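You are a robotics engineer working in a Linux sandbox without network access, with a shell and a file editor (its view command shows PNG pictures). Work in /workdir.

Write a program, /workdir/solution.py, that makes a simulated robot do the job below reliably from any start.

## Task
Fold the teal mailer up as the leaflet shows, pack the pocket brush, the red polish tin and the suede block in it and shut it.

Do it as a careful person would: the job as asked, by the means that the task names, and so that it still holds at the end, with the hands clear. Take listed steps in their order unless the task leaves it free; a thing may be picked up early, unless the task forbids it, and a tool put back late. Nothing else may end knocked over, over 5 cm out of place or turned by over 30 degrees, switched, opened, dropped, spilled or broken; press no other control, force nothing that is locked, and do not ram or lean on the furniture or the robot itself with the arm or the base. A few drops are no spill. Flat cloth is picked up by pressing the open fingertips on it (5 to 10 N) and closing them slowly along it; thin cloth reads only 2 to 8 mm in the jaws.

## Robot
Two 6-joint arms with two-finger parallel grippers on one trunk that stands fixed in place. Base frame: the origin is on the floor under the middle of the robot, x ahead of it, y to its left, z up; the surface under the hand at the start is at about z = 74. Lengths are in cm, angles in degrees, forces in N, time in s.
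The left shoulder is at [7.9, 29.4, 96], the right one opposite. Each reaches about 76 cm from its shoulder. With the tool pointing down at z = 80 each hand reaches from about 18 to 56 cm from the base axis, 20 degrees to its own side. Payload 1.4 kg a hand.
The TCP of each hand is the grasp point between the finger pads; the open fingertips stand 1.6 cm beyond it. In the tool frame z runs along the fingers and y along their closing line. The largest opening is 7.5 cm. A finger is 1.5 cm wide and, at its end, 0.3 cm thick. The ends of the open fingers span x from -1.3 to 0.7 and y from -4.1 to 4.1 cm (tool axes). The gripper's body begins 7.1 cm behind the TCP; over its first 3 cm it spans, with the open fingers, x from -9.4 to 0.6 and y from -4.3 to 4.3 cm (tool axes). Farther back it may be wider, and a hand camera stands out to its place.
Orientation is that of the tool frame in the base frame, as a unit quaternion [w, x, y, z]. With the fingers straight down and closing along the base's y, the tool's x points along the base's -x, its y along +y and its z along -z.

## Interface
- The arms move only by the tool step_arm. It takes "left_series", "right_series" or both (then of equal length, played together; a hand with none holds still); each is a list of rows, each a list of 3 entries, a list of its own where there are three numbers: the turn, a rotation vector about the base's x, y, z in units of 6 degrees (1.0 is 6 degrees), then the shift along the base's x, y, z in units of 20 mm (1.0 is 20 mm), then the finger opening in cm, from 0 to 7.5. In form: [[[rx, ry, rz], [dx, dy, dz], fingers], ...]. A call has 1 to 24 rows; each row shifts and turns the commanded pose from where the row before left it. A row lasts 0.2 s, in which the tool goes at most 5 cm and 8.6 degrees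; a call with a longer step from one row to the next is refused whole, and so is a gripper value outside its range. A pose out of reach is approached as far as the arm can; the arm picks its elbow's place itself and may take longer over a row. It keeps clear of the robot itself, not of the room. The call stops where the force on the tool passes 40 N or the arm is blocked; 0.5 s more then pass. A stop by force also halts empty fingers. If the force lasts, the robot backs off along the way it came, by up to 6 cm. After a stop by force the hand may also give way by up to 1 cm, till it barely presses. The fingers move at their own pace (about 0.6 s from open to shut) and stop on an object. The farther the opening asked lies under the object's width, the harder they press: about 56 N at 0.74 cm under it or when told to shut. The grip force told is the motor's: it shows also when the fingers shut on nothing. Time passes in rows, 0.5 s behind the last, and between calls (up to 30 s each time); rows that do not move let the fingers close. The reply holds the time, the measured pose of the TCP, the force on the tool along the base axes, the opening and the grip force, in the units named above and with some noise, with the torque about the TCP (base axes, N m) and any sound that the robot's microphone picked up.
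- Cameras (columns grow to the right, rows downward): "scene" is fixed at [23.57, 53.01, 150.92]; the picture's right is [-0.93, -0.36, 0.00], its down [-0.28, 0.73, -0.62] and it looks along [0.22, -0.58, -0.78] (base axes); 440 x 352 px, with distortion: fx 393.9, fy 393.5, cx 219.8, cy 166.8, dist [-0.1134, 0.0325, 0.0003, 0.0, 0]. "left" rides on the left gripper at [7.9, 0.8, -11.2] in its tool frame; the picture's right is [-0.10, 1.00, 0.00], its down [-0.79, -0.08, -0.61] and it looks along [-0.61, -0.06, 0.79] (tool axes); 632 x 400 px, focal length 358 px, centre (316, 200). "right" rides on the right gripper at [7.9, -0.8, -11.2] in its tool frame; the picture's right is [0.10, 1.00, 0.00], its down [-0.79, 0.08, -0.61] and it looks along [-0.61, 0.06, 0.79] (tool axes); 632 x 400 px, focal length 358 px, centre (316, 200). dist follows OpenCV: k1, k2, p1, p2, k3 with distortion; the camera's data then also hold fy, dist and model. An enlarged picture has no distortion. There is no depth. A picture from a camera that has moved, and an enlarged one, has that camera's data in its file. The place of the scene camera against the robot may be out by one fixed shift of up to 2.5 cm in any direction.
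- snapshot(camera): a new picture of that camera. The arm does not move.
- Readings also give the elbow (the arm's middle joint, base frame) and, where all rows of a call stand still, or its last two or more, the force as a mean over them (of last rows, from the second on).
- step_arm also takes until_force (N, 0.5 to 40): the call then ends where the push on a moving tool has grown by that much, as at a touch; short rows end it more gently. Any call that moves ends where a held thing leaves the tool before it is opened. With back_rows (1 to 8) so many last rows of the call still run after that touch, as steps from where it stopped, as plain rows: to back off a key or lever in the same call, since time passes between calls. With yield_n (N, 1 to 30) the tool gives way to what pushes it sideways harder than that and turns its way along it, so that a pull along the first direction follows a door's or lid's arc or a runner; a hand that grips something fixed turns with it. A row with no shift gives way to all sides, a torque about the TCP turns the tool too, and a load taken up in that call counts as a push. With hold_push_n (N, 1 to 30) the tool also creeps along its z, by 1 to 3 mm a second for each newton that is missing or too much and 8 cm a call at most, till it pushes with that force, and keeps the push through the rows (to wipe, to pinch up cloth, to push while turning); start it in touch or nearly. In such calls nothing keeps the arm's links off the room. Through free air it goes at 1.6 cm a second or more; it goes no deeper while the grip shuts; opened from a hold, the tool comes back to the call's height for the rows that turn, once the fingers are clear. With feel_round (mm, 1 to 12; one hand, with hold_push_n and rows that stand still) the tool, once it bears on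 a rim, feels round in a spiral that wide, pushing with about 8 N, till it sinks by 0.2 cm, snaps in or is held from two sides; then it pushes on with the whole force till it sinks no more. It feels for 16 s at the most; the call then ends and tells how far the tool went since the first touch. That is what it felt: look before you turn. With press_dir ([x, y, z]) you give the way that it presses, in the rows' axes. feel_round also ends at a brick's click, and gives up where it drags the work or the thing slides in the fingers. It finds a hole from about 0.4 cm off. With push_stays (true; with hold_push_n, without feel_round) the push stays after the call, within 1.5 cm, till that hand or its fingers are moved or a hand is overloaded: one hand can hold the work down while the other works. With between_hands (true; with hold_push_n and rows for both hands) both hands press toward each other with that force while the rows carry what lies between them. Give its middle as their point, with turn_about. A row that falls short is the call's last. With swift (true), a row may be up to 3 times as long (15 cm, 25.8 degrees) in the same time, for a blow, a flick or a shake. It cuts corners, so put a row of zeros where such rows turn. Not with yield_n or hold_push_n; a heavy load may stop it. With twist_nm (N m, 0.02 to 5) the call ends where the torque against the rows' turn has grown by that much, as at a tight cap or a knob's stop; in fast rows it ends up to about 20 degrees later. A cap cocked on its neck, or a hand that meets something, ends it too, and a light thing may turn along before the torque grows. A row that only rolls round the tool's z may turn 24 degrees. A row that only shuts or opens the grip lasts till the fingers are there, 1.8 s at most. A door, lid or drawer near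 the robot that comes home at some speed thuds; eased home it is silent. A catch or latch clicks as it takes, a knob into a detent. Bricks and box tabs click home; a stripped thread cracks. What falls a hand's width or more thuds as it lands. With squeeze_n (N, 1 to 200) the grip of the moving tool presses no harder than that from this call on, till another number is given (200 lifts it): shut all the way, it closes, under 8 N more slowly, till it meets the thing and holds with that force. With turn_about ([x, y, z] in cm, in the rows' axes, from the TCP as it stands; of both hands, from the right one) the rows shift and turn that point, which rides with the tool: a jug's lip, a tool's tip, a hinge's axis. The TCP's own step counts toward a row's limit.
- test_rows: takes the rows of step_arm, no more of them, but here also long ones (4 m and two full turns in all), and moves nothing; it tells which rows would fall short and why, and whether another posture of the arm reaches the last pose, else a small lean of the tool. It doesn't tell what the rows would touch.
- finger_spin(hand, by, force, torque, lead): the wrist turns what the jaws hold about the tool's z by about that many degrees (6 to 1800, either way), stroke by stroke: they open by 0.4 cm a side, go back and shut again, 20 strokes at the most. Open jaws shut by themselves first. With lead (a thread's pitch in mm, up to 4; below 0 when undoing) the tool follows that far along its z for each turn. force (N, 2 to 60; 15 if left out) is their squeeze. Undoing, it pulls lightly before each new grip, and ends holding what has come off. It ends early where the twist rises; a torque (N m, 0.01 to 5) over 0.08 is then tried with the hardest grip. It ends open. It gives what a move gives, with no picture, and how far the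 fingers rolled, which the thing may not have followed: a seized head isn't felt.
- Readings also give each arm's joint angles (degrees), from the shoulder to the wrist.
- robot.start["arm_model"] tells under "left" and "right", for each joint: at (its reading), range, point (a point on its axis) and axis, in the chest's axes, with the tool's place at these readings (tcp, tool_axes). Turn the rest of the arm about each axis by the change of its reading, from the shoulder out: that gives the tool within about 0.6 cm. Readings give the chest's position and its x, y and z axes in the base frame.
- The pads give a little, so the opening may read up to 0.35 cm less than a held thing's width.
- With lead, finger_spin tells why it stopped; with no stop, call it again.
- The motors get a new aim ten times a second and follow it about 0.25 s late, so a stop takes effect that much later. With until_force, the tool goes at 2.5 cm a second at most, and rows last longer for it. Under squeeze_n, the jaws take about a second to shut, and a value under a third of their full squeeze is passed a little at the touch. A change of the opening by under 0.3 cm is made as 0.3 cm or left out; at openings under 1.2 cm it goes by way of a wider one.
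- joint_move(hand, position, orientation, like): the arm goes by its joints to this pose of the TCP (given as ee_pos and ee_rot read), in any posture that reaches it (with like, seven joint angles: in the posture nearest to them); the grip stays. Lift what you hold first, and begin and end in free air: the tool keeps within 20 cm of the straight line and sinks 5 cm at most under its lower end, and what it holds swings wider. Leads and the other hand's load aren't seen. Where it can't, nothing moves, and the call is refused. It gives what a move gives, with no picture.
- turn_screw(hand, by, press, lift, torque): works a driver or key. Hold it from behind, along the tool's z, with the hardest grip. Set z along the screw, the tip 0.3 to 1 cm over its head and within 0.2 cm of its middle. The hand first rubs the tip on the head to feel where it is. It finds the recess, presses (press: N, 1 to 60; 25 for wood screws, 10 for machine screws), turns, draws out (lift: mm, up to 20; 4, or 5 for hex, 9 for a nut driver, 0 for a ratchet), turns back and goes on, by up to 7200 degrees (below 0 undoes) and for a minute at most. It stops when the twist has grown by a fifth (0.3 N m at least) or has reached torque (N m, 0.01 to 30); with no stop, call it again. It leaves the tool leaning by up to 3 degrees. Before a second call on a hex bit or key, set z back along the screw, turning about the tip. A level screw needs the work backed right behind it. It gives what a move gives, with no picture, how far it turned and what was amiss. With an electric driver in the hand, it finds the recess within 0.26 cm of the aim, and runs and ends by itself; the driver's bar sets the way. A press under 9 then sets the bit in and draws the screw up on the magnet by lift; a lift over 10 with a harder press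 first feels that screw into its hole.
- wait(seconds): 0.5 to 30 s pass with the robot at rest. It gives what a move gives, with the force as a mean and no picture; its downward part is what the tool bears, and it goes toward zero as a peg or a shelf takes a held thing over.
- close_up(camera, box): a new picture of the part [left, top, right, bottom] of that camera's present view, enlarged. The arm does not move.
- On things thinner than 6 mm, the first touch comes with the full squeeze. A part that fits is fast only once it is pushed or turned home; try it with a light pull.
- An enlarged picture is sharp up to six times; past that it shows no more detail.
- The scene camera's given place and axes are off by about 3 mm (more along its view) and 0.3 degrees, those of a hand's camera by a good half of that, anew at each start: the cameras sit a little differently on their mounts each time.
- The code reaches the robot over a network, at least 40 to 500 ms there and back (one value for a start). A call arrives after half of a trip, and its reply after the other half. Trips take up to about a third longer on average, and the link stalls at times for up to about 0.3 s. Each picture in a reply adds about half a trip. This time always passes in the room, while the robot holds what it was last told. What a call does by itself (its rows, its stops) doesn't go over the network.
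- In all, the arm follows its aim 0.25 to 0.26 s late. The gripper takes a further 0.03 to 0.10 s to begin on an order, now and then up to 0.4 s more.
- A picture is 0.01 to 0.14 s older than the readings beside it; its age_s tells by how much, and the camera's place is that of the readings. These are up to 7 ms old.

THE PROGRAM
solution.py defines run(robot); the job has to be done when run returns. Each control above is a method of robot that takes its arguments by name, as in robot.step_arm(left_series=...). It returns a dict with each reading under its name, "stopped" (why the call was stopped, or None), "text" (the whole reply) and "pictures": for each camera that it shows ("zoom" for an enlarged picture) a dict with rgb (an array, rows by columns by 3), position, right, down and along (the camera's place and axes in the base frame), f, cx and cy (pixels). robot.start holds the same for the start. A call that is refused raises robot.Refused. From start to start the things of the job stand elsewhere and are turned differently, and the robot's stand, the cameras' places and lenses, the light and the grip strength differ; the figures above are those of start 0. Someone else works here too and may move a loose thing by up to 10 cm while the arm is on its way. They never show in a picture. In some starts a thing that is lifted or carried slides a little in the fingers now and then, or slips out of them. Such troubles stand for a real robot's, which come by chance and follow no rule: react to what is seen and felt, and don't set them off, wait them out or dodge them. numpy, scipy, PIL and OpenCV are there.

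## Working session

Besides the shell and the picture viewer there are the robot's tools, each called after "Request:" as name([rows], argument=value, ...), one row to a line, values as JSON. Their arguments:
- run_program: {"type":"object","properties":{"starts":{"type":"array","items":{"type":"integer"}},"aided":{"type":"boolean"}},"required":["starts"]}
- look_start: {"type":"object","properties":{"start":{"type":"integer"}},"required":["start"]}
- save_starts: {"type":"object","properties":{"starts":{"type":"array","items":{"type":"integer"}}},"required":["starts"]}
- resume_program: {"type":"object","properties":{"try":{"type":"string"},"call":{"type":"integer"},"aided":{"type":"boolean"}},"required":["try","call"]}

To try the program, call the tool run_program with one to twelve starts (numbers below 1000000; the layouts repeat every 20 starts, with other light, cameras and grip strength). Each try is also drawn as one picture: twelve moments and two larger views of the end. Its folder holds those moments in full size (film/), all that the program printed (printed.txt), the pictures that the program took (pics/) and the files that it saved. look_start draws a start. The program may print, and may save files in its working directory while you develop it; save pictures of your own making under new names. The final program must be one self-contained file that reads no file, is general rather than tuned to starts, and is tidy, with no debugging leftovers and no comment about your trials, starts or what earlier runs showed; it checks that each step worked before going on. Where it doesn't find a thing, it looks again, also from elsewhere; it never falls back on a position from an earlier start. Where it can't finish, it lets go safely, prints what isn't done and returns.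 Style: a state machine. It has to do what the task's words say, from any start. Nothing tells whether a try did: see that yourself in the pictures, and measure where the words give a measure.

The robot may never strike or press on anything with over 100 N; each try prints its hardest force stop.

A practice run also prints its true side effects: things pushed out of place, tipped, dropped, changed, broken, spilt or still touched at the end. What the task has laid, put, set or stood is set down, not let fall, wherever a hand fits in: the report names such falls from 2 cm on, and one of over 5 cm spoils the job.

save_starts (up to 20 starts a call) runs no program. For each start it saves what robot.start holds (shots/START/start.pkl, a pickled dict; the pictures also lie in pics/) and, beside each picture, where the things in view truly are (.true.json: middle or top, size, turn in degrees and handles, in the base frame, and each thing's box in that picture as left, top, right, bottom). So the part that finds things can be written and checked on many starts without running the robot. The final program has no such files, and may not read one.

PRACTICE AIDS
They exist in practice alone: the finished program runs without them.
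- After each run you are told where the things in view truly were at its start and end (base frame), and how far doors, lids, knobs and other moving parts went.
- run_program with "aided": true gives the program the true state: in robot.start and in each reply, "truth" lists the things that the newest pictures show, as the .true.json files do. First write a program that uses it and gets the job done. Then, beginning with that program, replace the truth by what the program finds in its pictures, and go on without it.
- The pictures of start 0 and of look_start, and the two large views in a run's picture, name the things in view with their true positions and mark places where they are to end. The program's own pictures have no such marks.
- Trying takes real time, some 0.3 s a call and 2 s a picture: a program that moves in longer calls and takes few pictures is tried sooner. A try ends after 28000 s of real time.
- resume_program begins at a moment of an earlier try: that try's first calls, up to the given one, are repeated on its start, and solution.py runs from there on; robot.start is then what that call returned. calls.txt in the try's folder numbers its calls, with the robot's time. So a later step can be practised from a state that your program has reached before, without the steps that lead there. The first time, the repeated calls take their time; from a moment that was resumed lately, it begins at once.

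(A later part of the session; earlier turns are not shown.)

```bash
cd /workdir && cat dev/src/k_job.py
```

```text
# ---------------------------------------------------------------- the state machine

class GiveUp(Exception):
    """A step has failed too often."""


def ears(side):
    return [part(side, 'back ear'), part(side, 'front ear')]


def side_wall(side):
    return [part(side, name) for name in SIDE_WALL]


class Job:
    """Each state checks its own step: while that is not done it works on it, else it names the next state."""

    STEPS = ('laying the blank ready', 'raising front and back wall', 'folding the ears', 'locking the side walls',
             'packing the things', 'folding wings and tuck flap', 'shutting the lid')

    def __init__(self, robot):
        self.bench = Bench(robot)
        self.state, self.step, self.tries = self.find_mailer, 0, Counter()
        self.unsure = {}  # crease -> range that it may stand in, till it has been seen again
        self.back_aim = BACK_SET + 0.5
        self.wings_to_set, self.wing_aims = [RIGHT, LEFT], dict.fromkeys((LEFT, RIGHT), WING_SET)
        self.upset = False

    def run(self):
        while self.state:
            try:
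                self.advance()
            except Setback as setback:
                print(f'Trying again: {setback}')
                self.upset = True

    def advance(self):
        if self.upset:
            self.recover()
        elif self.box_has_strayed() and self.may_try('fetch the box', 6):
            fetch_box(self.bench)
            self.check(self.bench.nearer_hand())
        else:
            self.state = self.state()

    def box_has_strayed(self):
        bench = self.bench
        return bench.locked and bench.mailer['lid'] < 25 and astray(bench.mailer) > 3.5

    def may_try(self, what, limit):
        self.tries[what] += 1
        return self.tries[what] <= limit

    def attempt(self, what, limit, unsure=None):
        if not self.may_try(what, limit):
            raise GiveUp(f'could not {what}')
        self.unsure.update(unsure or {})

    def check(self, hand, bearings=(50,)):
        """Sees what has come of the last moves."""
        self.bench.look(hand, self.unsure, bearings)
        self.unsure = {}

    def recover(self):
        """Lets go of everything and looks at the mailer anew."""
        bench = self.bench
        self.attempt('recover', 25)
        for hand, hold in bench.holds.items():
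            if hold.part == 'wing':
                self.unsure[part(hand.side, 'wing')] = 0, 120
        self.clear_hands()
        if bench.table:
            try:
                self.check(bench.nearer_hand(), (30, 80))
            except Setback:
                self.look_afresh()
        self.upset = False

    def look_afresh(self):
        """Looks from elsewhere, and takes no crease for granted that has been worked on."""
        bench = self.bench
        if self.step == 0:
            self.state = self.find_mailer
            return
        self.unsure = {name: (-60 if 'ear' in name else -15, 120) for name in CREASES
                       if name not in bench.locked and (bench.mailer[name] or name in self.unsure or name == 'lid')}
        self.check(bench.other(bench.nearer_hand()), (10, 60))

    def clear_hands(self):
        bench = self.bench
        for hand in sorted(bench.hands.values(), key=bench.busy):
            with suppress(Setback):
                if hand in bench.loads:
                    put_down_load(bench, hand)
            bench.loads.pop(hand, None)
            with suppress(Setback):
                if hand in bench.holds:
                    bench.release(hand)
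                elif hand.pose[0][2] < TABLE + 20:
                    bench.move(hand, Stop(opening=min(OPEN, max(hand.gap, 1.0)), push=NO_PUSH), squeeze_n=FULL_SQUEEZE)
                    bench.back_off(hand, 6, rise=1.0)
            with suppress(Setback):
                bench.home(hand)

    def note_locked(self, side):
        fixed = side_wall(side) + ears(side) + ['front', 'back']
        self.bench.locked.update(fixed)
        self.bench.expect(dict.fromkeys(fixed, 89.5))
        self.unsure = {name: limits for name, limits in self.unsure.items() if name not in fixed}

    # states

    def find_mailer(self):
        self.attempt('find the flat mailer', 3)
        survey(self.bench)
        return self.clear_way

    def clear_way(self):
        bench = self.bench
        for thing in bench.things:
            if (not thing.pose or in_the_way(bench, thing)) and self.may_try(f'move the {thing.name} aside', 5):
                pictures = locate(bench, thing)
                if in_the_way(bench, thing):
                    put_aside(bench, thing, pictures)
                    locate(bench, thing)
                    self.check(bench.nearer_hand())
                return self.clear_way
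        return self.loosen_creases if self.tries['calibrate'] else self.turn_blank

    def turn_blank(self):
        bench = self.bench
        if not lies_sideways(bench) and self.may_try('shove the blank', 10):
            shove_blank(bench)
            self.check(bench.nearer_hand())
            return self.turn_blank
        if self.may_try('calibrate', 3):
            calibrate_on_blank(bench, [])
        return self.clear_way

    def loosen_creases(self):
        bench, self.step = self.bench, 1
        mailer, front_hand = bench.mailer, bench.hands[-bench.lid_side]
        if mailer['back'] > (20 if self.tries['bend the back crease'] < 3 else 9):
            return self.raise_walls
        free_hands(bench)
        if not lies_sideways(bench, slack=2.5) and mailer['front'] < 15 and self.may_try('shove the blank', 14):
            shove_blank(bench)
        elif mailer['front'] < 5:
            self.attempt('lift the front edge', 6, {'front': (0, 25)})
            loosen_front(bench)
        else:
            self.attempt('bend the back crease', 5, {'back': (0, 50), 'front': (0, 35)})
            loosen_back(bench)
        self.check(bench.other(front_hand) if bench.holds else front_hand, (20, 80))
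        return self.loosen_creases

    def raise_walls(self):
        bench = self.bench
        lid_hand, front_hand = bench.hands[bench.lid_side], bench.hands[-bench.lid_side]
        if bench.mailer['back'] < 84 and self.may_try('raise the back wall', 3) or bench.mailer['back'] < 70:
            self.attempt('fold the back wall', 5, {'back': (10, 120), 'lid': (-10, 60),
                                                    **{part(side, 'back ear'): (-60, 10) for side in (LEFT, RIGHT)}})
            raise_back(bench)
            self.check(lid_hand, (20, 80))
        elif bench.mailer['front'] < 4:
            self.attempt('lift the front edge', 8, {'front': (0, 25)})
            loosen_front(bench)
            self.check(front_hand, (20, 80))
        elif bench.mailer['front'] < 38 or abs(wrapped(bench.mailer['heading'])) > 40:
            self.attempt('raise the front wall', 4, {'front': (0, 95)})
            raise_front(bench)
            self.check(lid_hand, (20, 80))
        else:
            return self.fold_ears
        return self.raise_walls

    def fold_ears(self):
        bench, self.step = self.bench, 2
        for side, wall in itertools.product((-bench.lid_side, bench.lid_side), ('back', 'front')):
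            ear = part(side, f'{wall} ear')
            if bench.mailer[part(side, 'outer')] < 30 and bench.mailer[ear] < 76 and self.tries[ear] < 4:
                hold_for(bench, side)
                self.tries[ear] += 1
                self.unsure.update({ear: (-50, 110)})
                fold_ear(bench, side, wall)
                self.check(bench.hands[side], (70,))
                return self.fold_ears
        return self.lock_side_walls

    def lock_side_walls(self):
        bench, self.step = self.bench, 3
        for side in (bench.lid_side, -bench.lid_side):
            outer = part(side, 'outer')
            if outer in bench.locked:
                continue
            if bench.mailer[outer] > 80 and not self.may_try(f'press the {outer} wall home', 2):
                self.note_locked(side)
                continue
            hold_for(bench, side)
            self.unsure.update(dict.fromkeys(ears(side), (45, 105)))
            if self.may_try(f'look over the {SIDE_NAME[side]} ears', 1):
                self.check(bench.hands[side], (70,))
            elif not bench.locked and abs(bench.mailer['back'] - BACK_SET) > 2 and self.may_try('set the back wall', 8):
                self.unsure.update({'back': (65, 100)})
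                set_back_wall(bench, side, self.back_aim)
                self.check(bench.hands[side], (70,))
                self.back_aim -= np.clip(bench.mailer['back'] - BACK_SET, -3, 3)
            else:
                self.roll_and_lock(side)
            return self.fold_ears
        return self.pack_things

    def roll_and_lock(self, side):
        bench, clicks = self.bench, self.bench.body.clicks
        outer, *others = (bench.mailer[name] for name in side_wall(side))
        self.attempt(f'lock the {SIDE_NAME[side]} wall', 6, dict.fromkeys(side_wall(side), (0, 105)))
        (straddle_wall if outer > 30 and sum(others) > 45 else roll_wall)(bench, side)
        lock_wall(bench, side)
        if bench.body.clicks > clicks:
            self.note_locked(side)
        self.check(bench.hands[side], (20, 80))

    def pack_things(self):
        def lies_in_box(thing):
            return thing.pose and in_box(bench, thing.pose[0]) and thing.shows_in(pictures, bench.mailer)

        bench, self.step = self.bench, 4
        free_hands(bench)
        pictures = inspect_box(bench)
        bench.packed += [thing for thing in bench.things if thing not in bench.packed
                         and lies_in_box(thing) and self.tries[f'straighten the {thing.name}'] >= 3]
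        thing = next((thing for thing in bench.things if thing not in bench.packed), None)
        if not thing:
            return self.fold_flaps
        self.attempt(f'pack the {thing.name}', 8)
        if lies_in_box(thing):
            self.tries[f'straighten the {thing.name}'] += 1
            if side_reach(bench, thing) > WING_ROOM:
                shift_inward(bench, thing)
                return self.pack_things
        else:
            pictures = locate(bench, thing)
        grasp = packing_grasp(bench, thing, thing.pose)
        if grasp:
            pack(bench, thing, grasp, pictures)
        else:
            put_aside(bench, thing, pictures)
        return self.pack_things

    def hold_lid(self, hand):
        if not self.bench.holds_by(hand, 'wing'):
            self.unsure.update({part(hand.side, 'wing'): (0, 120), 'lid': (-5, 30)})
            hold_wing(self.bench, hand)
            del self.unsure[part(hand.side, 'wing')]

    def fold_flaps(self):
        bench, self.step = self.bench, 5
        holder, worker = bench.hands[RIGHT], bench.hands[LEFT]
        if bench.mailer[part(LEFT, 'wing')] < 78 and self.may_try('fold the left wing', 4):
            self.hold_lid(holder)
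            self.unsure.update({part(LEFT, 'wing'): (0, 120)})
            pinch_wing(bench, worker)
            bench.release(worker)
        elif bench.mailer[part(RIGHT, 'wing')] < 78 and self.may_try('fold the right wing', 3):
            self.hold_lid(holder)
        elif bench.mailer['tuck'] < 48 and self.may_try('fold the tuck flap', 4):
            self.hold_lid(holder)
            self.unsure.update({'tuck': (0, 100)})
            fold_tuck(bench, worker)
        elif bench.holds:
            self.unsure.update({part(RIGHT, 'wing'): (0, 120), 'lid': (-5, 30)})
            free_hands(bench)
        else:
            return self.shut
        self.check(worker, (25, 80))
        return self.fold_flaps

    def set_wings(self):
        """Each wing is best seen from across the box; what it missed by is made up for in the next nudge."""
        bench = self.bench
        side = self.wings_to_set[0]
        wing = part(side, 'wing')
        self.unsure = {wing: (70, 120), **self.unsure}
        self.check(bench.hands[-side], (25, 60))
        miss = bench.mailer[wing] - WING_SET
        if miss > 3.5 and self.may_try(f'spread the {wing}', 5):
            self.wing_aims[side] -= min(miss, 5) * (self.tries[f'spread the {wing}'] > 1)
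            spread_wing(bench, bench.hands[side], self.wing_aims[side])
        elif miss < -9 and bench.mailer['lid'] < 25 and self.may_try(f'pinch the {wing} again', 2):
            self.unsure.update({wing: (0, 120), 'lid': (-5, 30)})
            hold_wall(bench, bench.hands[-side])
            pinch_wing(bench, bench.hands[side])
            free_hands(bench)
            self.wings_to_set = [side, -side]
        else:
            self.wings_to_set.pop(0)
            return self.shut
        return self.set_wings

    def shut(self):
        bench, self.step = self.bench, 6
        if bench.mailer['lid'] > 85:
            self.clear_hands()
            return None
        if self.wings_to_set and bench.mailer['lid'] < 45:
            return self.set_wings
        self.attempt('shut the lid', 4, {'lid': (0, 95), 'tuck': (30, 100)})
        self.wings_to_set = [RIGHT, LEFT]
        hand = bench.hands[LEFT if bench.mailer['y'] > -3 else RIGHT]
        bench.home(bench.other(hand))
        felt = shut_lid(bench, hand)
        self.check(hand, (15, 85))
        bench.expect({'lid': min(felt, bench.mailer['lid'])})
        return self.shut


def run(robot):
    job = Job(robot)
    try:
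        job.run()
        print('The mailer is folded, packed and shut.')
    except GiveUp as reason:
        job.clear_hands()
        print(f'Stopped: {reason}. Not done: {", ".join(Job.STEPS[job.step:])}.')
```

```bash
cd /workdir && cat dev/src/a_base.py dev/src/b_mailer.py dev/src/c_room.py
```

```text
"""Folds the teal mailer, packs brush, tin and block in it and shuts it.

Lengths are in cm and angles in degrees. A pose is (place, rotation matrix); a hand's place is the
point between its fingertips. The mailer's frame stands in the middle of its floor, with x toward
the lid and z up.
"""
import itertools
from collections import Counter, namedtuple
from contextlib import suppress

import cv2
import numpy as np
from scipy.ndimage import distance_transform_edt, map_coordinates
from scipy.optimize import least_squares, minimize
from scipy.spatial import cKDTree
from scipy.spatial.distance import cdist
from scipy.spatial.transform import Rotation

TABLE = 74.0
LEFT, RIGHT = 1, -1
SIDE_NAME = {LEFT: 'left', RIGHT: 'right'}
X, Y, Z = np.eye(3)


class Setback(Exception):
    """A step did not work."""


class Halted(Setback):
    """The robot stopped short of what it was told."""


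# ---------------------------------------------------------------- geometry

def sin(angle):
    return np.sin(np.radians(angle))


def cos(angle):
    return np.cos(np.radians(angle))


def bearing(vector):
    return np.degrees(np.arctan2(vector[1], vector[0]))


def wrapped(angle):
    return (angle + 180) % 360 - 180


def vec(*coordinates):
    return np.array(coordinates, float)


def level(angle):
    """The level direction with this bearing."""
    return vec(cos(angle), sin(angle), 0)


def unit(vector):
    return np.asarray(vector, float) / np.linalg.norm(vector)


def turn(vector):
    """Rotation matrix of a rotation vector."""
    return cv2.Rodrigues(np.radians(np.asarray(vector, float)))[0]


def turn_between(start, end):
    """Rotation vector that takes one orientation to another."""
    return Rotation.from_matrix(end @ start.T).as_rotvec(degrees=True)


def pointing(fingers, camera):
    """Orientation of a hand whose fingers point one way and whose camera stands out the other."""
    z = unit(fingers)
    x = unit(camera - z * (z @ camera))
    return np.column_stack([x, np.cross(z, x), z])


def slanted(toward, angle, camera):
    """Orientation of a hand that points down with its wrist leaning one way by the angle."""
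    return pointing(-toward * sin(angle) - Z * cos(angle), camera)


def leaning(along_x, along_y, camera):
    """Orientation of a hand that points down with its wrist leaning toward x and y by these angles."""
    return pointing(-np.array([sin(along_x) / cos(along_x), sin(along_y) / cos(along_y), 1]), camera)


# ---------------------------------------------------------------- arms

FINGERTIP = np.array([0, 0, 1.6])
WRIST_TO_TCP = np.array([4.4, 0, 16.64])
FLANGE = np.array([[0, 0, 1], [0, 1, 0], [-1, 0, 0]], float)
JOINT_LOW = np.array([-148, -88, 2, -88, 2, -118.0])
JOINT_HIGH = np.array([173, 118, 175, 88, 178, 118.0])
JOINT_PLAY = np.array([0.27, 0.85, 0.47, 0.35, 0.42, 0.41])
JOINT_STIFFNESS = np.radians([80, 80, 80, 12, 11, 10]) * 100  # N cm a degree
OPEN = 7.5
NO_PUSH = np.zeros(3)
FULL_SQUEEZE = 200

# A stop on a hand's way; what is left out stays as it was. The push is the force to exert there.
Stop = namedtuple('Stop', 'place R opening push', defaults=[None] * 4)
PAUSE = Stop()


def shoulder(side):
    return np.array([6.0, 30.0 * side, 96.0])


def arm_chain(side, q):
    """Elbow, forearm's end, wrist, TCP and tool orientation at these joint angles."""
    R = turn(-side * q[0] * Z)
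    place = shoulder(side) + R @ [2, 0, 0]
    R = R @ turn(q[1] * Y)
    elbow = place + R @ [0, 0, 26.4]
    R = R @ turn((q[2] - 90) * Y)
    forearm = elbow + R @ [24.5, 0, 6]
    R = R @ turn(q[3] * Y)
    wrist = forearm + R @ [7.4, 0, 0]
    R = R @ turn(side * (q[4] - 90) * Z) @ turn(-side * q[5] * X) @ FLANGE
    return elbow, forearm, wrist, wrist + R @ WRIST_TO_TCP, R


def arm_joints(side, tcp, R):
    """Joint angles that give this pose of the TCP, or None where it is out of reach."""
    wrist = tcp - R @ WRIST_TO_TCP - shoulder(side)
    swing = bearing(wrist)
    M = turn(-swing * Z) @ R @ FLANGE.T
    yaw = np.degrees(np.arcsin(np.clip(M[1, 0], -1, 1)))
    pitch = (bearing([M[0, 0], -M[2, 0]]) + 90) % 360 - 90
    roll = bearing(((turn(pitch * Y) @ turn(yaw * Z)).T @ M)[1:, 1])
    out, up = np.hypot(*wrist[:2]) - 2 - 7.4 * cos(pitch), wrist[2] + 7.4 * sin(pitch)
    upper, lower = 26.4, np.hypot(24.5, 6)
    stretch = (out ** 2 + up ** 2 - upper ** 2 - lower ** 2) / (2 * upper * lower)
    if abs(stretch) > 1:
        return None
    bend = np.degrees(np.arccos(stretch))
    lift = bearing([up, out]) - bearing([upper + lower * cos(bend), lower * sin(bend)])
    elbow = bend + bearing([24.5, 6])
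    return np.array([-side * swing, lift, elbow, pitch - lift - elbow + 90, 90 + side * yaw, -side * roll])


class Hand:
    """One arm: what it reads, what it was told, and by how much its readings are off."""

    def __init__(self, side, reply):
        self.side, self.name = side, SIDE_NAME[side]
        self.errors = np.zeros(15)  # joint zeros, shoulder's shift and turn, camera's turn
        self.finger = 0.0  # where on the closing line pushes act
        self.adrift = False  # whether a stop has left it unsure what the arm was last told
        self.read(reply)
        self.rest()
        self.opening = min(self.gap, OPEN)

    def read(self, reply):
        rotation = Rotation.from_quat(np.roll(reply[f'{self.name}_ee_rot'], -1)).as_matrix()
        self.reading = np.array(reply[f'{self.name}_ee_pos'], float), rotation
        self.posture = [float(angle) for angle in reply[f'{self.name}_joint angles']]
        self.q = arm_joints(self.side, *self.reading)
        if self.q is None:
            self.q = np.delete(self.posture, 2)
        self.gap = float(reply[f'{self.name}_finger_gap'])
        self.force = np.array(reply[f'{self.name}_contact_force'], float)

    def rest(self):
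        """Takes the arm's present place as its aim."""
        self.aim, self.told, self.play, self.push = self.q.copy(), self.reading, np.zeros(6), NO_PUSH

    def pose_at(self, q, errors=None):
        errors = self.errors if errors is None else errors
        *_, tcp, R = arm_chain(self.side, q + errors[:6])
        lean, root = turn(errors[9:12]), shoulder(self.side)
        return root + errors[6:9] + lean @ (tcp + R @ FINGERTIP - root), lean @ R

    def joints_for(self, place, R, margin=1.0):
        """Readings at which the fingertips truly have this pose, or None."""
        back, root = turn(-self.errors[9:12]), shoulder(self.side)
        q = arm_joints(self.side, root + back @ (place - R @ FINGERTIP - root - self.errors[6:9]), back @ R)
        if q is None:
            return None
        q -= self.errors[:6]
        return q if np.all(q > JOINT_LOW + margin) and np.all(q < JOINT_HIGH - margin) else None

    def joints_near(self, place, R, q):
        """Like joints_for, but at a joint's end the hand may lean a little otherwise; q lies close by."""
        def miss(angles):
            reached, reached_R = self.pose_at(angles)
            return np.append(100 * (reached - place), turn_between(R, reached_R))

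        exact = self.joints_for(place, R)
        if exact is not None:
            return exact
        low, high = np.maximum(JOINT_LOW + 1, [-180, -180, 18, -180, -180, -180]), JOINT_HIGH - 1
        near = least_squares(miss, np.clip(q, low, high), bounds=(low, high), xtol=1e-4)
        if np.linalg.norm(near.fun) > 12:
            raise Setback(f'the {self.name} hand does not reach {np.round(place)}')
        return near.x

    @property
    def pose(self):
        return self.pose_at(self.q)

    @property
    def goal(self):
        return self.pose_at(self.aim)

    def levers(self, q, finger=0.0):
        """How far a fingertip moves for a radian of each joint; finger is its place on the closing line."""
        def tip(angles):
            place, R = self.pose_at(angles)
            return place + finger * R[:, 1]
        return np.array([tip(q + 0.01 * step) - tip(q) for step in np.eye(6)]) / np.radians(0.01)

    @property
    def felt(self):
        """The force that the fingertip exerts, from how far the joints lag behind what they were told."""
        told = arm_joints(self.side, *self.told)
        lag = (self.aim if told is None else told) - self.q
        levers = self.levers(self.q, self.finger) / (JOINT_STIFFNESS * JOINT_PLAY)[:, None]
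        return np.linalg.lstsq(levers, lag / JOINT_PLAY, rcond=None)[0]

    def order(self, q, push):
        """The pose to ask for so that the arm gets to q, led by as much as its joints stick and give."""
        give = self.levers(q, self.finger) @ push / JOINT_STIFFNESS if push.any() else 0
        return arm_chain(self.side, np.clip(q + self.play + give, JOINT_LOW + 0.5, JOINT_HIGH - 0.5))[3:]

    def row(self, q, opening, push):
        """The row of step_arm for these joint angles; what is too long for one row is left for the next."""
        self.play = np.clip(self.play + 8 * (q - self.aim), -JOINT_PLAY, JOINT_PLAY)
        tcp, R = self.order(q, push)
        shift, twist = tcp - self.told[0], turn_between(self.told[1], R)
        share = 1 / max(1, np.linalg.norm(shift) / 4.9, np.linalg.norm(twist) / 8.4)
        self.told = self.told[0] + shift * share, turn(twist * share) @ self.told[1]
        self.aim, self.opening, self.push = q, opening, push
        return [list(twist * share / 6), list(shift * share / 2), float(opening)]

    def line(self, stops, pace, swivel=6.0):
        """(joints, opening, push) for each row of a straight way through the stops."""
        q, (place, R), opening, push, way = self.aim, self.goal, self.opening, self.push, []
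        for stop in stops:
            end, end_R, opening, end_push = (old if new is None else new
                                             for old, new in zip((place, R, opening, push), stop))
            twist = turn_between(R, end_R)
            count = max(np.linalg.norm(end - place) / pace, np.linalg.norm(twist) / swivel)
            count = max(1, int(np.ceil(max(count, np.linalg.norm(end_push - push) / 3) - 0.05)))
            for share in np.arange(1, count + 1) / count:
                q = self.joints_near(place + (end - place) * share, turn(twist * share) @ R, q)
                way.append((q, opening, push + (end_push - push) * share))
            place, R, push = end, end_R, end_push
        return way

    def swing(self, ends, opening):
        """Like line, but straight in the joints from one set of angles to the next: for free air."""
        way = []
        for start, end in zip([self.aim] + ends, ends):
            poses = [self.pose_at(q) for q in np.linspace(start, end, 9)]
            count = 8 * max(max(np.linalg.norm(b[0] - a[0]) / 3.2, np.linalg.norm(turn_between(a[1], b[1])) / 6.4)
                            for a, b in zip(poses, poses[1:]))
            way += [(q, opening, NO_PUSH) for q in np.linspace(start, end, 2 + int(count))[1:]]
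        return way

    def compliance(self, direction):
        """By how much the fingertip gives way to a newton along the direction."""
        levers = self.levers(self.q, self.finger) @ direction
        return levers @ np.radians(levers / JOINT_STIFFNESS)


class Body:
    """Both arms."""

    def __init__(self, robot):
        self.robot = robot
        self.hands = {side: Hand(side, robot.start) for side in (LEFT, RIGHT)}
        self.clicks = 0

    def play(self, ways, **options):
        """Plays the ways of one or both hands together."""
        length = max(map(len, ways.values()))
        for first in range(0, length, 24):
            series = {f'{hand.name}_series': [hand.row(*way[min(i, len(way) - 1)])
                                              for i in range(first, min(first + 24, length))]
                      for hand, way in ways.items()}
            try:
                reply = self.robot.step_arm(**series, **options)
            except self.robot.Refused as refusal:
                self.halt(refusal)
            self.clicks += 'click' in str(reply.get('heard'))
            for hand in self.hands.values():
                hand.read(reply)
            stopped = reply['stopped'] or next((reply[key] for key in reply if 'out of reach' in key), None)
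            if stopped:
                self.halt(stopped)

    def halt(self, reason):
        for hand in self.hands.values():
            hand.rest()
            hand.adrift = True
        raise Halted(str(reason))

    def anchor(self, hand):
        """Tells the arm outright, in free air, the pose that the rows should have added up to."""
        with suppress(self.robot.Refused):
            hand.read(self.robot.joint_move(hand=hand.name, position=hand.told[0].tolist(), like=hand.posture,
                                            orientation=np.roll(Rotation.from_matrix(hand.told[1]).as_quat(), 1).tolist()))
            hand.adrift = False

# ---------------------------------------------------------------- the mailer's shape

CARD = 0.16


def mirrored(points):
    return points + [(x, -y) for x, y in points[::-1]]


def part(side, name):
    return f'{SIDE_NAME[side]} {name}'


def build_panels():
    """name -> (parent, point on the crease, direction from the crease outward, outline) on the flat blank."""
    notch = [(-10.01 + 1.05 * cos(angle), 1.05 * sin(angle)) for angle in (15, 45, 70, 90)]
    corner = [(22.0 + 2.1 * sin(angle), 4.72 + 2.1 * cos(angle)) for angle in (0, 22, 45, 68, 90)]
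    ear = [(5.1, 7.84), (5.1, 11.85), (5.5, 12.22), (8.3, 12.22), (9.75, 9.75), (9.85, 7.84)]
    wing = [(10.25, 7.25), (10.3, 7.8), (10.55, 8.5), (11.37, 9.6), (12.68, 10.69), (14.15, 11.62),
            (17.45, 11.62), (18.95, 7.25)]
    panels = {
        'floor': (None, None, None, mirrored([(-4.85, 8.08), (4.85, 8.08)])),
        'front': ('floor', -4.85 * X, -X, mirrored(notch + [(-10.01, 7.84), (-4.85, 7.84)])),
        'back': ('floor', 4.85 * X, X, mirrored([(4.85, 7.84), (10.04, 7.84)])),
        'lid': ('back', 10.04 * X, X, mirrored([(10.04, 7.25), (19.43, 7.25)])),
        'tuck': ('lid', 19.43 * X, X, mirrored([(19.43, 6.82)] + corner)),
    }
    for side in (LEFT, RIGHT):
        for name, parent, y, outline in (
                ('outer', 'floor', 8.08, [(-4.9, 8.08), (-4.9, 13.28), (4.9, 13.28), (4.9, 8.08)]),
                ('top', part(side, 'outer'), 13.28, [(-4.62, 13.28), (-4.6, 13.77), (4.6, 13.77), (4.62, 13.28)]),
                ('inner', part(side, 'top'), 13.77, [(-4.6, 13.77), (-4.32, 18.76), (4.32, 18.76), (4.6, 13.77)]),
                ('front ear', 'front', 7.84, [(-x, y) for x, y in ear]),
                ('back ear', 'back', 7.84, ear),
                ('wing', 'lid', 7.25, wing)):
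            panels[part(side, name)] = parent, side * y * Y, side * Y, [(x, side * y) for x, y in outline]
    return panels


PANELS = build_panels()
CREASES = list(PANELS)[1:]


def panel_frames(folds):
    """name -> (R, shift) that carry a point of the flat blank to its folded place in the mailer's frame."""
    frames = {'floor': (np.eye(3), CARD / 2 * Z)}
    for name in CREASES:
        parent, crease, outward, _ = PANELS[name]
        R, shift = frames[parent]
        own = turn(np.array([outward[1], -outward[0], 0]) * folds.get(name, 0.0))
        frames[name] = R @ own, shift + R @ (crease - own @ crease)
    return frames


def outline_samples(spacing):
    """Panel index, place and outward direction of points along every panel's outline."""
    samples = []
    for index, (*_, outline) in enumerate(PANELS.values()):
        corners = np.array([(x, y, 0) for x, y in outline])
        following = np.roll(corners, -1, axis=0)
        normal = unit(np.cross(corners, following).sum(axis=0))
        for start, end in zip(corners, following):
            count = round(np.linalg.norm(end - start) / spacing)
            samples += [(index, start + (end - start) * (i + 0.5) / count, unit(np.cross(end - start, normal)))
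                        for i in range(count)]
    return [np.array(column) for column in zip(*samples)]


def face_samples(spacing):
    """Panel index and place of points all over the panels."""
    samples = [(index, (x, y, 0)) for index, (*_, outline) in enumerate(PANELS.values())
               for x in np.arange(-10, 25, spacing) for y in np.arange(-20, 20, spacing)
               if cv2.pointPolygonTest(np.float32(outline), (x, y), False) > 0]
    return [np.concatenate(pair) for pair in zip(zip(*samples), outline_samples(spacing))]


def blank_map():
    """Index of the panel at each millimetre of the flat blank, which lies in the map's middle."""
    panels = np.full((600, 600), -1, np.int16)
    for index, (*_, outline) in enumerate(PANELS.values()):
        cv2.fillPoly(panels, [np.int32(np.round(np.array(outline)[:, ::-1] * 10 + 300))], index)
    return panels


CARD_PANEL, CARD_PLACE = face_samples(1.25)
EDGE_SPACING = 0.5
EDGE_PANEL, EDGE_PLACE, EDGE_OUT = outline_samples(EDGE_SPACING)
CORNER_PANEL = np.array([index for index, (*_, outline) in enumerate(PANELS.values()) for _ in outline])
CORNER_PLACE = np.array([(x, y, 0) for *_, outline in PANELS.values() for x, y in outline])
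BLANK_MAP = blank_map()


class Mailer:
    """Where the mailer lies (x, y, heading) and how far each of its creases is folded."""

    def __init__(self, values):
        self.values = values
        self.place = np.array([self['x'], self['y'], TABLE + self['z']])
        self.axes = turn([self['roll'], self['pitch'], 0]) @ turn(self['heading'] * Z)
        turns, shifts = (np.array(column) for column in zip(*panel_frames(values).values()))
        self.turns, self.shifts = self.axes @ turns, self.place + shifts @ self.axes.T

    def __getitem__(self, name):
        return self.values.get(name, 0.0)

    def but(self, changes):
        return Mailer({**self.values, **changes})

    def moved(self, steps):
        return self.but({name: self[name] + step for name, step in steps.items()})

    def at(self, place):
        """A place in the mailer's frame, in the base frame."""
        return self.place + self.axes @ place

    def own(self, places):
        """Places in the base frame, in the mailer's frame."""
        return (places - self.place) @ self.axes

    def points(self, panel=CARD_PANEL, place=CARD_PLACE):
        """Where points of the flat blank now are."""
        return np.einsum('nij,nj->ni', self.turns[panel], place) + self.shifts[panel]

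    def raised_points(self):
        points = self.points()
        return points[points[:, 2] > TABLE + 0.6]

    def first_hit(self, eye, points):
        """How far behind each point the ray from the eye through it first meets card."""
        origin = np.einsum('jki,jk->ji', self.turns, eye - self.shifts)[:, None]
        rays = (points - eye) @ self.turns
        share = -origin[..., 2] / (rays[..., 2] + 1e-9)
        cells = np.clip((origin + share[..., None] * rays) * 10 + 300.5, 0, 599).astype(int)
        hit = (BLANK_MAP[cells[..., 0], cells[..., 1]] == np.arange(len(PANELS))[:, None]) & (share > 0)
        return (np.where(hit, share, np.inf).min(axis=0) - 1) * np.linalg.norm(points - eye, axis=1)

    def outlines(self):
        corners = self.points(CORNER_PANEL, CORNER_PLACE)
        return [corners[CORNER_PANEL == index] for index in range(len(PANELS))]

# ---------------------------------------------------------------- room between things

STAND_FRONT, STAND_TOP = 17.0, 88.0
SHOULDER_BALLS = np.array([(7.5, 30 * side, z, 5.5) for side in (LEFT, RIGHT) for z in (91, 96, 100)])
# Balls (x, y, z, radius) in the tool frame that fill the gripper with its camera, and one finger.
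GRIPPER_BALLS = np.array([(x, y, -8.5, 2.2) for x in (-7.5, -4.4, -1.3) for y in (-2.5, 0, 2.5)] + [
    (-4.4, 0, -12, 3.1), (-4.4, 0, -15.5, 3.3), (9.0, 0, -12.2, 2.4), (5, 0, -12.6, 1.6), (1, 0, -13, 1.6)])
FINGER_BALLS = np.array([(0, 0.2, 1.0, 0.5), (-0.3, 0.3, -0.2, 0.7), (-1.8, 0.3, -0.6, 0.6), (-0.5, 0.5, -1.8, 0.9),
                         (-3.0, 0.5, -2.0, 0.8), (-0.6, 0.7, -3.5, 1.1), (-4.3, 0.7, -3.5, 1.0),
                         (-0.8, 1.0, -5.3, 1.4), (-4.0, 1.0, -5.3, 1.4), (-7.3, 1.0, -5.9, 1.2)])


def hand_balls(place, R, opening):
    fingers = FINGER_BALLS + [0, opening / 2, 0, 0]
    balls = np.vstack([GRIPPER_BALLS, fingers, fingers * [1, -1, 1, 1]])
    return np.column_stack([place + (balls[:, :3] - FINGERTIP) @ R.T, balls[:, 3]])


def arm_balls(hand, q, opening):
    q_true = q + hand.errors[:6]
    elbow, forearm, wrist, *_ = arm_chain(hand.side, q_true)
    R = turn(-hand.side * q_true[0] * Z) @ turn((q_true[1] + q_true[2] - 90) * Y)
    motor = R @ turn(q_true[3] * Y) @ Z
    links = [(*(wrist + out * motor), 3.7) for out in (0, 3.5, 6.5)]
    links += [(*((wrist + forearm) / 2 + 2 * motor), 4.0), (*elbow, 5.0)]
    links += [(*(forearm - back * R @ X), 4.0) for back in (0, 5, 10, 15, 20)]
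    return np.vstack([hand_balls(*hand.pose_at(q), opening), links])


def room_between(balls, others):
    """Least distance between two sets of balls; the others may be bare points."""
    if not len(others):
        return np.inf
    distances = cdist(balls[:, :3], others[:, :3]) - balls[:, 3:]
    return (distances - others[:, 3] if others.shape[1] > 3 else distances).min()


def room_to_stand(balls):
    beyond = np.maximum(balls[:, [0, 2]] - [STAND_FRONT, STAND_TOP], 0)
    return min((np.linalg.norm(beyond, axis=1) - balls[:, 3]).min(), room_between(balls, SHOULDER_BALLS))


def room_to_table(balls):
    return (balls[:, 2] - balls[:, 3]).min() - TABLE


def joint_room(q):
    """How far, in degrees, the arm is from a joint's end or from being stretched out."""
    return min((q - JOINT_LOW).min(), (JOINT_HIGH - q).min(), (q[2] - 22) / 2.5)
```

```bash
cd /workdir && cat dev/src/f_bench.py dev/src/z_dev.py
```

```text
# ---------------------------------------------------------------- moving about and looking

GAZE = unit([-0.42, 0, 0.91])  # in tool axes: the middle of the part of a picture that the fingers leave free
WANTED_ROOM = 2.5
NO_POINTS = np.zeros((0, 3))

# How a hand holds the mailer: by which part, where the mailer then lay, and the function that lets go.
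Hold = namedtuple('Hold', 'part mailer release')


def ramp(angles, values):
    return lambda angle: np.interp(angle, angles, values)


def value_at(angle, value):
    return value(angle) if callable(value) else value


def lowest_corner(R, opening=0.0):
    """How far the fingers reach below the hand's place."""
    return abs(R[2, 0]) * 0.6 + abs(R[2, 1]) * (opening / 2 + 0.25)


class Arc(namedtuple('Arc', 'hinge start quarter radius R behind')):
    """The way of a fingertip that pushes a panel round its crease, from the start toward the quarter turn."""

    def outward(self, angle):
        return self.start * cos(angle) + self.quarter * sin(angle)

    def place(self, angle):
        return self.hinge + self.outward(angle) * value_at(angle, self.radius) - self.behind * self.outward(angle + 90)

    def stops(self, first, last, moment=0.0, inward=0.0, step=8):
        return [Stop(self.place(angle), value_at(angle, self.R), None,
                     value_at(angle, moment) / value_at(angle, self.radius) * self.outward(angle + 90)
                     - value_at(angle, inward) * self.outward(angle))
                for angle in np.linspace(first, last, 2 + int(abs(last - first) / (step + 0.1)))[1:]]


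class Bench:
    """The robot at its table, with what it knows of the mailer and the things."""

    def __init__(self, robot):
        self.robot, self.body = robot, Body(robot)
        self.hands = self.body.hands
        self.cameras = {hand: Camera(hand, robot.start['pictures'][hand.name]) for hand in self.hands.values()}
        self.things, self.packed = things_to_pack(), []
        self.mailer = self.table = None
        self.series = []  # of sightings of the flat blank
        self.lid_side = LEFT  # where the lid points while the first walls go up
        self.locked = set()  # creases that can move no more
        self.holds = {}  # hand -> Hold
        self.loads = {}  # hand -> (thing, its pose in the hand's frame)

    def other(self, hand):
        return self.hands[-hand.side]

    def nearer_hand(self):
        return self.hands[LEFT if self.mailer['y'] > 0 else RIGHT]

    def busy(self, hand):
        return hand in self.holds or hand in self.loads

    def expect(self, folds):
        self.mailer = self.mailer.but(folds)

    # moves in the mailer's frame

    def placed(self, hand, stop):
        mailer = self.holds[hand].mailer if hand in self.holds else self.mailer
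        place, R, opening, push = stop
        return Stop(None if place is None else mailer.at(place), None if R is None else mailer.axes @ R,
                    opening, None if push is None else mailer.axes @ push)

    def move(self, hand, *stops, pace=2.0, **options):
        """Straight through stops given in the base frame."""
        self.body.play({hand: hand.line(stops, pace)}, **options)

    def go(self, hand, *stops, pace=2.0, **options):
        """Straight through stops given in the mailer's frame."""
        self.move(hand, *(self.placed(hand, stop) for stop in stops), pace=pace, **options)

    def fly(self, hand, place, R, opening):
        """Through free air to a pose given in the mailer's frame."""
        hand.finger = 0.0
        self.travel(hand, *self.placed(hand, Stop(place, R))[:2], opening)

    def back_off(self, hand, distance, rise=0.0):
        place, R = hand.goal
        self.move(hand, Stop(push=NO_PUSH), Stop(place + rise * Z), Stop(place + rise * Z - distance * R[:, 2]))

    def settle(self, hand):
        """Makes up for what the hand rests sideways off its goal."""
        place = hand.goal[0]
        for _ in range(2):
            miss = (place - hand.pose[0]) * [1, 1, 0]
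            if np.linalg.norm(miss) > 0.2:
                self.move(hand, Stop(hand.goal[0] + np.clip(0.8 * miss, -0.4, 0.4)))

    def sweep(self, hand, arc, angles, moment, gain=0.4, most=14.0):
        """Pushes a panel along the arc, leg by leg; where the finger lags, it pushes harder and goes on from there."""
        more = 0.0
        for first, last in zip(angles, angles[1:]):
            for _ in range(4):
                self.go(hand, *arc.stops(first, last, lambda angle: max(0, value_at(angle, moment) + more)), pace=1.5)
                ahead, radius = self.mailer.axes @ arc.outward(last + 90), value_at(last, arc.radius)
                lag = (hand.goal[0] - hand.pose[0]) @ ahead
                usual = value_at(last, moment)
                more = np.clip(more + gain * lag / hand.compliance(ahead) * radius, -0.4 * usual, most)
                if lag < 0.5 + 0.06 * radius or more == most:
                    break
                first = last - np.degrees((lag - 0.3) / radius)

    # ways through free air

    def surroundings(self, *left_out):
        """Like obstacles, but without the other arm and without the things named."""
        things = [thing.points() for thing in self.things if thing.pose and thing not in left_out]
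        return NO_POINTS, self.mailer.raised_points() if self.mailer else NO_POINTS, np.vstack(things + [NO_POINTS])

    def obstacles(self, hand):
        other = self.other(hand)
        return (arm_balls(other, other.aim, other.opening),
                *self.surroundings(*(thing for thing, _ in self.loads.values()))[1:])

    def rooms(self, hand, q, opening, obstacles):
        """Room to the other arm, the card, the things, the stand, the table and what stands behind it."""
        balls = arm_balls(hand, q, opening)
        if hand in self.loads:
            (thing, held), (place, R) = self.loads[hand], hand.pose_at(q)
            corners = place + thing.points(held)[::3] @ R.T
            balls = np.vstack([balls, np.pad(corners, ((0, 0), (0, 1)))])
        arm, card, things = obstacles
        return np.array([room_between(balls, arm) - 1, room_between(balls, card), room_between(balls, things) + 1,
                         room_to_stand(balls), room_to_table(balls), self.table.room(balls) if self.table else 9.0])

    def detours(self, hand, q):
        """Lists of joint angles to pass on leaving q or on coming to it, the plainest first."""
        place, R = hand.pose_at(q)
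        out = hand.side * Y
        shifts = (6 * Z, -7 * R[:, 2], 9 * out, 7 * Z + 9 * out, 13 * Z, 5 * Z - 7 * X, 13 * Z + 13 * out)
        return [[]] + [[via] for via in (hand.joints_for(place + shift, R) for shift in shifts) if via is not None]

    def travel(self, hand, place, R, opening):
        """Takes the hand through free air to the pose."""
        end, other = hand.joints_near(place, R, hand.aim), self.other(hand)
        if not self.busy(other) and self.rooms(hand, end, opening, self.obstacles(hand))[0] < 2 * WANTED_ROOM:
            self.home(other)
        self.body.play({hand: self.clear_way(hand, end, opening)})
        if hand.adrift and hand not in self.loads:
            self.body.anchor(hand)

    def clear_way(self, hand, end, opening):
        """A way to these joint angles that keeps clear of everything."""
        obstacles = self.obstacles(hand)
        wanted = np.minimum(WANTED_ROOM, np.minimum(self.rooms(hand, hand.aim, hand.opening, obstacles),
                                                    self.rooms(hand, end, opening, obstacles)) - 0.3)
        best = None
        pairs = sorted(itertools.product(enumerate(self.detours(hand, hand.aim)), enumerate(self.detours(hand, end))),
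                       key=lambda pair: pair[0][0] + pair[1][0])
        for middle in ([], [hand.joints_for(*home_pose(hand))]):
            for (_, leaving), (_, coming) in pairs:
                way = hand.swing(leaving, hand.opening)
                way += hand.swing(leaving + middle + coming + [end], opening)[len(way):]
                rooms = np.min([self.rooms(hand, q, gap, obstacles) for q, gap, _ in way], axis=0)
                want = np.maximum(0, wanted - rooms)
                cost = want @ want + 0.01 * len(way)
                if best is None or cost < best[0]:
                    best = cost, way, want, rooms
                if not want.any():
                    return way
            if best[2].max() < 1:
                break
        _, way, want, rooms = best
        if np.any((want > 0.5) & (rooms < 0)):
            raise Setback(f'no clear way for the {hand.name} hand')
        return way

    def home(self, hand):
        place, R = home_pose(hand)
        if np.linalg.norm(hand.goal[0] - place) > 1:
            self.travel(hand, place, R, hand.opening)

    # holding the mailer

    def take_hold(self, hand, held_part, release):
        self.holds[hand] = Hold(held_part, self.mailer, release)

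    def holds_by(self, hand, held_part):
        return hand in self.holds and self.holds[hand].part == held_part

    def release(self, hand):
        if hand in self.holds:
            try:
                self.holds[hand].release(self, hand)
            finally:
                del self.holds[hand]

    # looking

    def picture(self, hand):
        other = self.other(hand)
        shot = self.robot.snapshot(camera=hand.name)['pictures'][hand.name]
        return Picture(self.cameras[hand], shot, hand.gap, arm_balls(other, other.q, other.gap))

    def viewpoint(self, hand, target, R, distance):
        """The pose with this orientation from which the camera sees the target, or None if it is not to be had."""
        place = target - R @ (distance * GAZE + self.cameras[hand].mount)
        q = hand.joints_for(place, R, margin=4)
        if q is None or joint_room(q) < 4:
            return None
        rooms = self.rooms(hand, q, OPEN, self.obstacles(hand))
        return (place, R) if rooms[0 if self.busy(self.other(hand)) else 1:].min() > WANTED_ROOM else None

    def views(self, hand, target, distance, bearings, leans=(15, 25, 5, 35)):
        """Pictures of the target, one from each bearing (0 is the robot's side, 90 the hand's own) that can be had."""
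        for angle in bearings:
            out = level(180 - hand.side * angle)
            poses = (self.viewpoint(hand, target, slanted(out, lean, out), distance + more)
                     for more in (0, 5) for lean in leans)
            pose = next(filter(None, poses), None)
            if pose:
                self.travel(hand, *pose, OPEN)
                yield self.picture(hand)

    def look(self, hand, ranges=None, bearings=(50,)):
        """Brings the mailer's place and folds up to date; ranges tells which creases may stand how far off."""
        points = self.mailer.points()
        middle = (points.min(axis=0) + points.max(axis=0)) / 2
        distance = 31 + 0.5 * (middle[2] - TABLE) + 0.2 * np.ptp(points, axis=0).max()
        spare = [angle for angle in (60, 25, 90, 0) if min(abs(angle - np.array(bearings))) > 12]
        pictures = []
        for picture in self.views(hand, middle, distance, [*bearings, *spare]):
            pictures.append(picture)
            if len(pictures) >= len(bearings) and self.follow(pictures[-2:], ranges or {}):
                return
        if not (pictures and self.follow(pictures[-1:], ranges or {})):
            raise Setback('the mailer does not look as it should')

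    def follow(self, pictures, ranges):
        """Fits the mailer to the pictures; tells whether it fits."""
        loose = [name for name in CREASES if self.mailer[name] and name not in self.locked]
        fits = []
        for turns in (None, range(-12, 13, 4), range(-90, 91, 6)):
            start = aligned(pictures[-1], aligned(pictures[-1], self.mailer, turns), (0,)) if turns else self.mailer
            fit = tracked(pictures, start, ranges, loose)
            fits.append((*match(pictures, fit), fit))
            if fits[-1][0] > 15 and fits[-1][1] > 0.85:
                break
        length, share, fit = max(fits, key=lambda entry: entry[0] * entry[1])
        if length > 15 and share > 0.65:
            self.mailer = fit
        return self.mailer is fit


def home_pose(hand):
    return vec(32, 34 * hand.side, 94), pointing(-Z, -X)


# ======== development harness (not part of the final program)
import sys, time, pickle, io, zlib, base64, types, traceback
np.set_printoptions(precision=1, suppress=True, linewidth=200)
_G = globals(); _LOG = open('log.txt', 'w'); _TR = open('trace.txt', 'w'); _SPY = [None]; _JOB = [None]
def log(*a):
    s = ' '.join(map(str, a)); n = _SPY[0].n if _SPY[0] else 0
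    for f in (_LOG, _TR): f.write(f'{n} {s}\n'); f.flush()
def trace(s): _TR.write(f'{_SPY[0].n}   {s}\n'); _TR.flush()
def print(*a): log('PRINT', *a)
TRUE_NAME = {'front': 'front wall', 'back': 'back wall', 'lid': 'lid', 'tuck': 'tuck flap'}
for _s in (1, -1):
    for _a, _b in (('outer', 'outer wall'), ('top', 'wall top'), ('inner', 'inner wall'), ('front ear',) * 2, ('back ear',) * 2, ('wing', 'lid wing')):
        TRUE_NAME[part(_s, _a)] = part(_s, _b)
def short(n): return ''.join(w[0] for w in n.split()).upper()
def tidy(v): return str(np.round(v, 1)).replace('  ', ' ').replace('[ ', '[').replace('. ', ' ').replace('.]', ']').replace('  ', ' ').replace('-0 ', '0 ')
class Spy:
    def __init__(s, robot):
        s.robot = robot; s.start = robot.start; s.Refused = robot.Refused; s.T = {}; s.n = RES0; s.time = 0; s.seen = {}; s.upd(robot.start)
    def upd(s, r):
        for t in r.get('truth', []): s.T[t['name']] = t
        s.now = {t['name'] for t in r.get('truth', [])}; s.time = r.get('time', s.time)
        odd = {k: r[k] for k in r if not k.startswith(('left_', 'right_', 'chest', 'time', 'truth', 'text', 'pictures', 'stopped', 'left joints', 'right joints', 'arm_model')) and 'so far' not in k}
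        if odd and not r.get('pictures'): log('NOTE', str(odd)[:200])
        if r.get('stopped'): log('STOP', r['stopped'])
    def __getattr__(s, k):
        def f(**kw):
            s.n += 1; r = getattr(s.robot, k)(**kw); s.upd(r); return r
        return f
    def mailer(s):
        m = s.T.get('teal mailer')
        return m and {'x': m['centre'][0], 'y': m['centre'][1], 'heading': m['yaw'] + 90, **{k: s.T['teal mailer ' + v]['now'] for k, v in TRUE_NAME.items() if 'teal mailer ' + v in s.now}}
    def changes(s):
        t = s.mailer(); o = []
        if not t: return ''
        m = s.T['teal mailer']; p = np.array([*m['centre'], t['heading'], m['tilt']], float); p[2] -= 74
        if (abs(p - s.seen.get('M', 0)) > [.15, .15, .15, 1.2, 1.2]).any(): s.seen['M'] = p; o.append('M' + tidy(p))
        for k in CREASES:
            if k in t and abs(t[k] - s.seen.get(k, 0)) > 1.5: s.seen[k] = t[k]; o.append('%s=%.0f' % (short(k), t[k]))
        for n, u in s.T.items():
            if not n.startswith('teal') and 'centre' in u:
                p = np.array([*u['centre'], u['yaw'] + 90, u.get('tilt', 0)], float)
                if (abs(p - s.seen.get(n, 0)) > [.2, .2, .15, 3, 3]).any(): s.seen[n] = p; o.append(n.split()[-1] + tidy(p))
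        return ' '.join(o)
class _P(pickle.Pickler):
    def persistent_id(s, o):
        if isinstance(o, Spy): return ('spy',)
        if isinstance(o, (type, types.FunctionType)) and _G.get(o.__name__) is o and not o.__module__.startswith(('numpy', 'scipy', 'collections')): return ('g', o.__name__)
        if isinstance(o, types.FunctionType) and '<locals>' in o.__qualname__:
            return ('fn', o.__qualname__, dict(zip(o.__code__.co_freevars, [c.cell_contents for c in o.__closure__ or ()])))
class _U(pickle.Unpickler):
    def persistent_load(s, p):
        if p[0] == 'spy': return _SPY[0]
        if p[0] == 'g': return _G[p[1]]
        outer, _, inner = p[1].split('.'); code = next(c for c in _ORIG.get(outer, _G[outer]).__code__.co_consts if getattr(c, 'co_name', 0) == inner)
        return types.FunctionType(code, _G, inner, None, tuple(types.CellType(p[2][n]) for n in code.co_freevars))
_ORIG = {}
def dumps(o): b = io.BytesIO(); _P(b, 4).dump(o); return zlib.compress(b.getvalue(), 1)
def loads(b): return _U(io.BytesIO(zlib.decompress(b))).load()
def hook(owner, name):
    def deco(f):
        orig = owner[name] if isinstance(owner, dict) else getattr(owner, name)
        def g(*a, **k): return f(orig, *a, **k)
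        g.__name__ = name; g.__qualname__ = name
        if isinstance(owner, dict): _ORIG[name] = orig; owner[name] = g
        else: setattr(owner, name, g)
    return deco
def caller():
    f = sys._getframe(2)
    while f.f_code.co_name in ('g', '_', 'move', 'go', 'play', 'fly', 'travel', 'sweep', 'home', 'views', 'release', 'back_off', 'look', 'check'): last = f.f_code.co_name; f = f.f_back
    return f'{f.f_code.co_name}:{f.f_lineno - f.f_code.co_firstlineno}' + ('' if last in ('go', 'move', 'g') else '/' + last)
@hook(Body, 'play')
def _(orig, self, ways, **kw):
    try: return orig(self, ways, **kw)
    finally:
        m = _JOB[0].bench.mailer; M = m.axes if m else np.eye(3)
        trace(caller() + ''.join(' |%s e%s F%s g%.1f' % (h.name[0], tidy((h.pose[0] - h.goal[0]) @ M), tidy(np.round(h.felt @ M)), h.gap) for h in ways) + ' | ' + _SPY[0].changes())
@hook(Bench, 'picture')
def _(orig, self, hand):
    p = orig(self, hand); p.n = _K[0]; _K[0] += 1; return p
_K = [0]
@hook(Body, 'anchor')
def _(orig, self, h):
    q, (p, R) = h.q, h.reading; orig(self, h); log(' anchor', h.name, h.adrift, tidy(h.reading[0] - p), tidy(turn_between(R, h.reading[1])))
def light(ps): return [(p.n, p.camera, p.q, p.gap, p.other_arm) for p in ps]
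_SEEN = open('seen.pkl', 'wb')
def record(*a): pickle.dump(dumps(a), _SEEN); _SEEN.flush()
@hook(Bench, 'follow')
def _(orig, self, pictures, ranges):
    before = self.mailer; t0 = time.process_time(); ok = orig(self, pictures, ranges); t = _SPY[0].mailer(); m = self.mailer
    record('follow', _SPY[0].n, light(pictures), before.values, ranges, self.locked, m.values, t)
    o = ' '.join('%s=%.0f' % (short(k), m[k]) + ('(%.0f)' % t[k] if t and k in t else '') for k in CREASES if k in ranges or t and k in t and abs(t[k] - m[k]) > 4)
    d = ' d' + tidy([m['x'] - t['x'], m['y'] - t['y'], wrapped(m['heading'] - t['heading'])]) if t else ''
    log(' saw' if ok else ' MISS', caller(), tidy([m['x'], m['y'], m['heading']]) + d, o, 'm%.0f/%.2f' % match(pictures, m), '%.1fs' % (time.process_time() - t0)); return ok
def things_line(bench):
    o = []
    for t in bench.things:
        u = next((v for n, v in _SPY[0].T.items() if n.split()[-1] == t.name.split()[-1]), None)
        if not t.pose: o.append(t.name.split()[-1] + '?'); continue
        p = np.r_[t.pose[0][:2], bearing(t.pose[1][:, 0])]
        o.append(t.name.split()[-1] + tidy(p) + ('*' if t in bench.packed else '') + ('d' + tidy([*(p[:2] - u['centre'][:2]), 0 if t.round else (p[2] - u['yaw']) % 180 - 90]) if u else ''))
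    return ' '.join(o)
for _n in ('locate', 'inspect_box', 'calibrate_on_blank'):
    @hook(_G, _n)
    def _(orig, bench, *a, _n=_n):
        try: return orig(bench, *a)
        finally: log(' ' + _n, things_line(bench), *([tidy(h.errors[:6]) for h in bench.hands.values()] if _n[0] == 'c' else []))
@hook(_G, 'pick_up')
def _(orig, bench, thing, g, *a):
    log(' pick', thing.name, g.hand.name, 'cost %.1f lean %.0f out %.0f open %.1f' % (g.cost, g.lean, bearing(g.R[:, 0]), g.opening)); return orig(bench, thing, g, *a)
def run(robot):
    spy = _SPY[0] = Spy(robot); job = _JOB[0] = loads(base64.b64decode(RESUMED)) if RESUMED else Job(spy); points = open('points.pkl', 'wb')
    if RESUMED: exec(AFTER_RESUME, _G, {'job': job, 'bench': job.bench})
    try:
        while job.state:
            try:
                pickle.dump((spy.n, dumps(job)), points); points.flush(); log('STATE', job.state.__name__, 't=%.0f' % spy.time, 'upset' * job.upset)
                if job.state.__name__ == STOP_AT or spy.n > MAX_CALLS: return
                job.advance()
            except Setback as setback:
                log('SETBACK', setback, [f.name for f in traceback.extract_tb(sys.exc_info()[2]) if f.name not in ('g', '_')][1:]); job.upset = True
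                if job.tries['recover'] >= MAX_RECOVER: return
        log('DONE', 't=%.0f' % spy.time, spy.mailer() and {short(k): round(v) for k, v in spy.mailer().items()})
    except GiveUp as reason:
        log('GIVEUP', reason); job.clear_hands()
    except Exception:
        log('CRASH', traceback.format_exc()[-900:])
```

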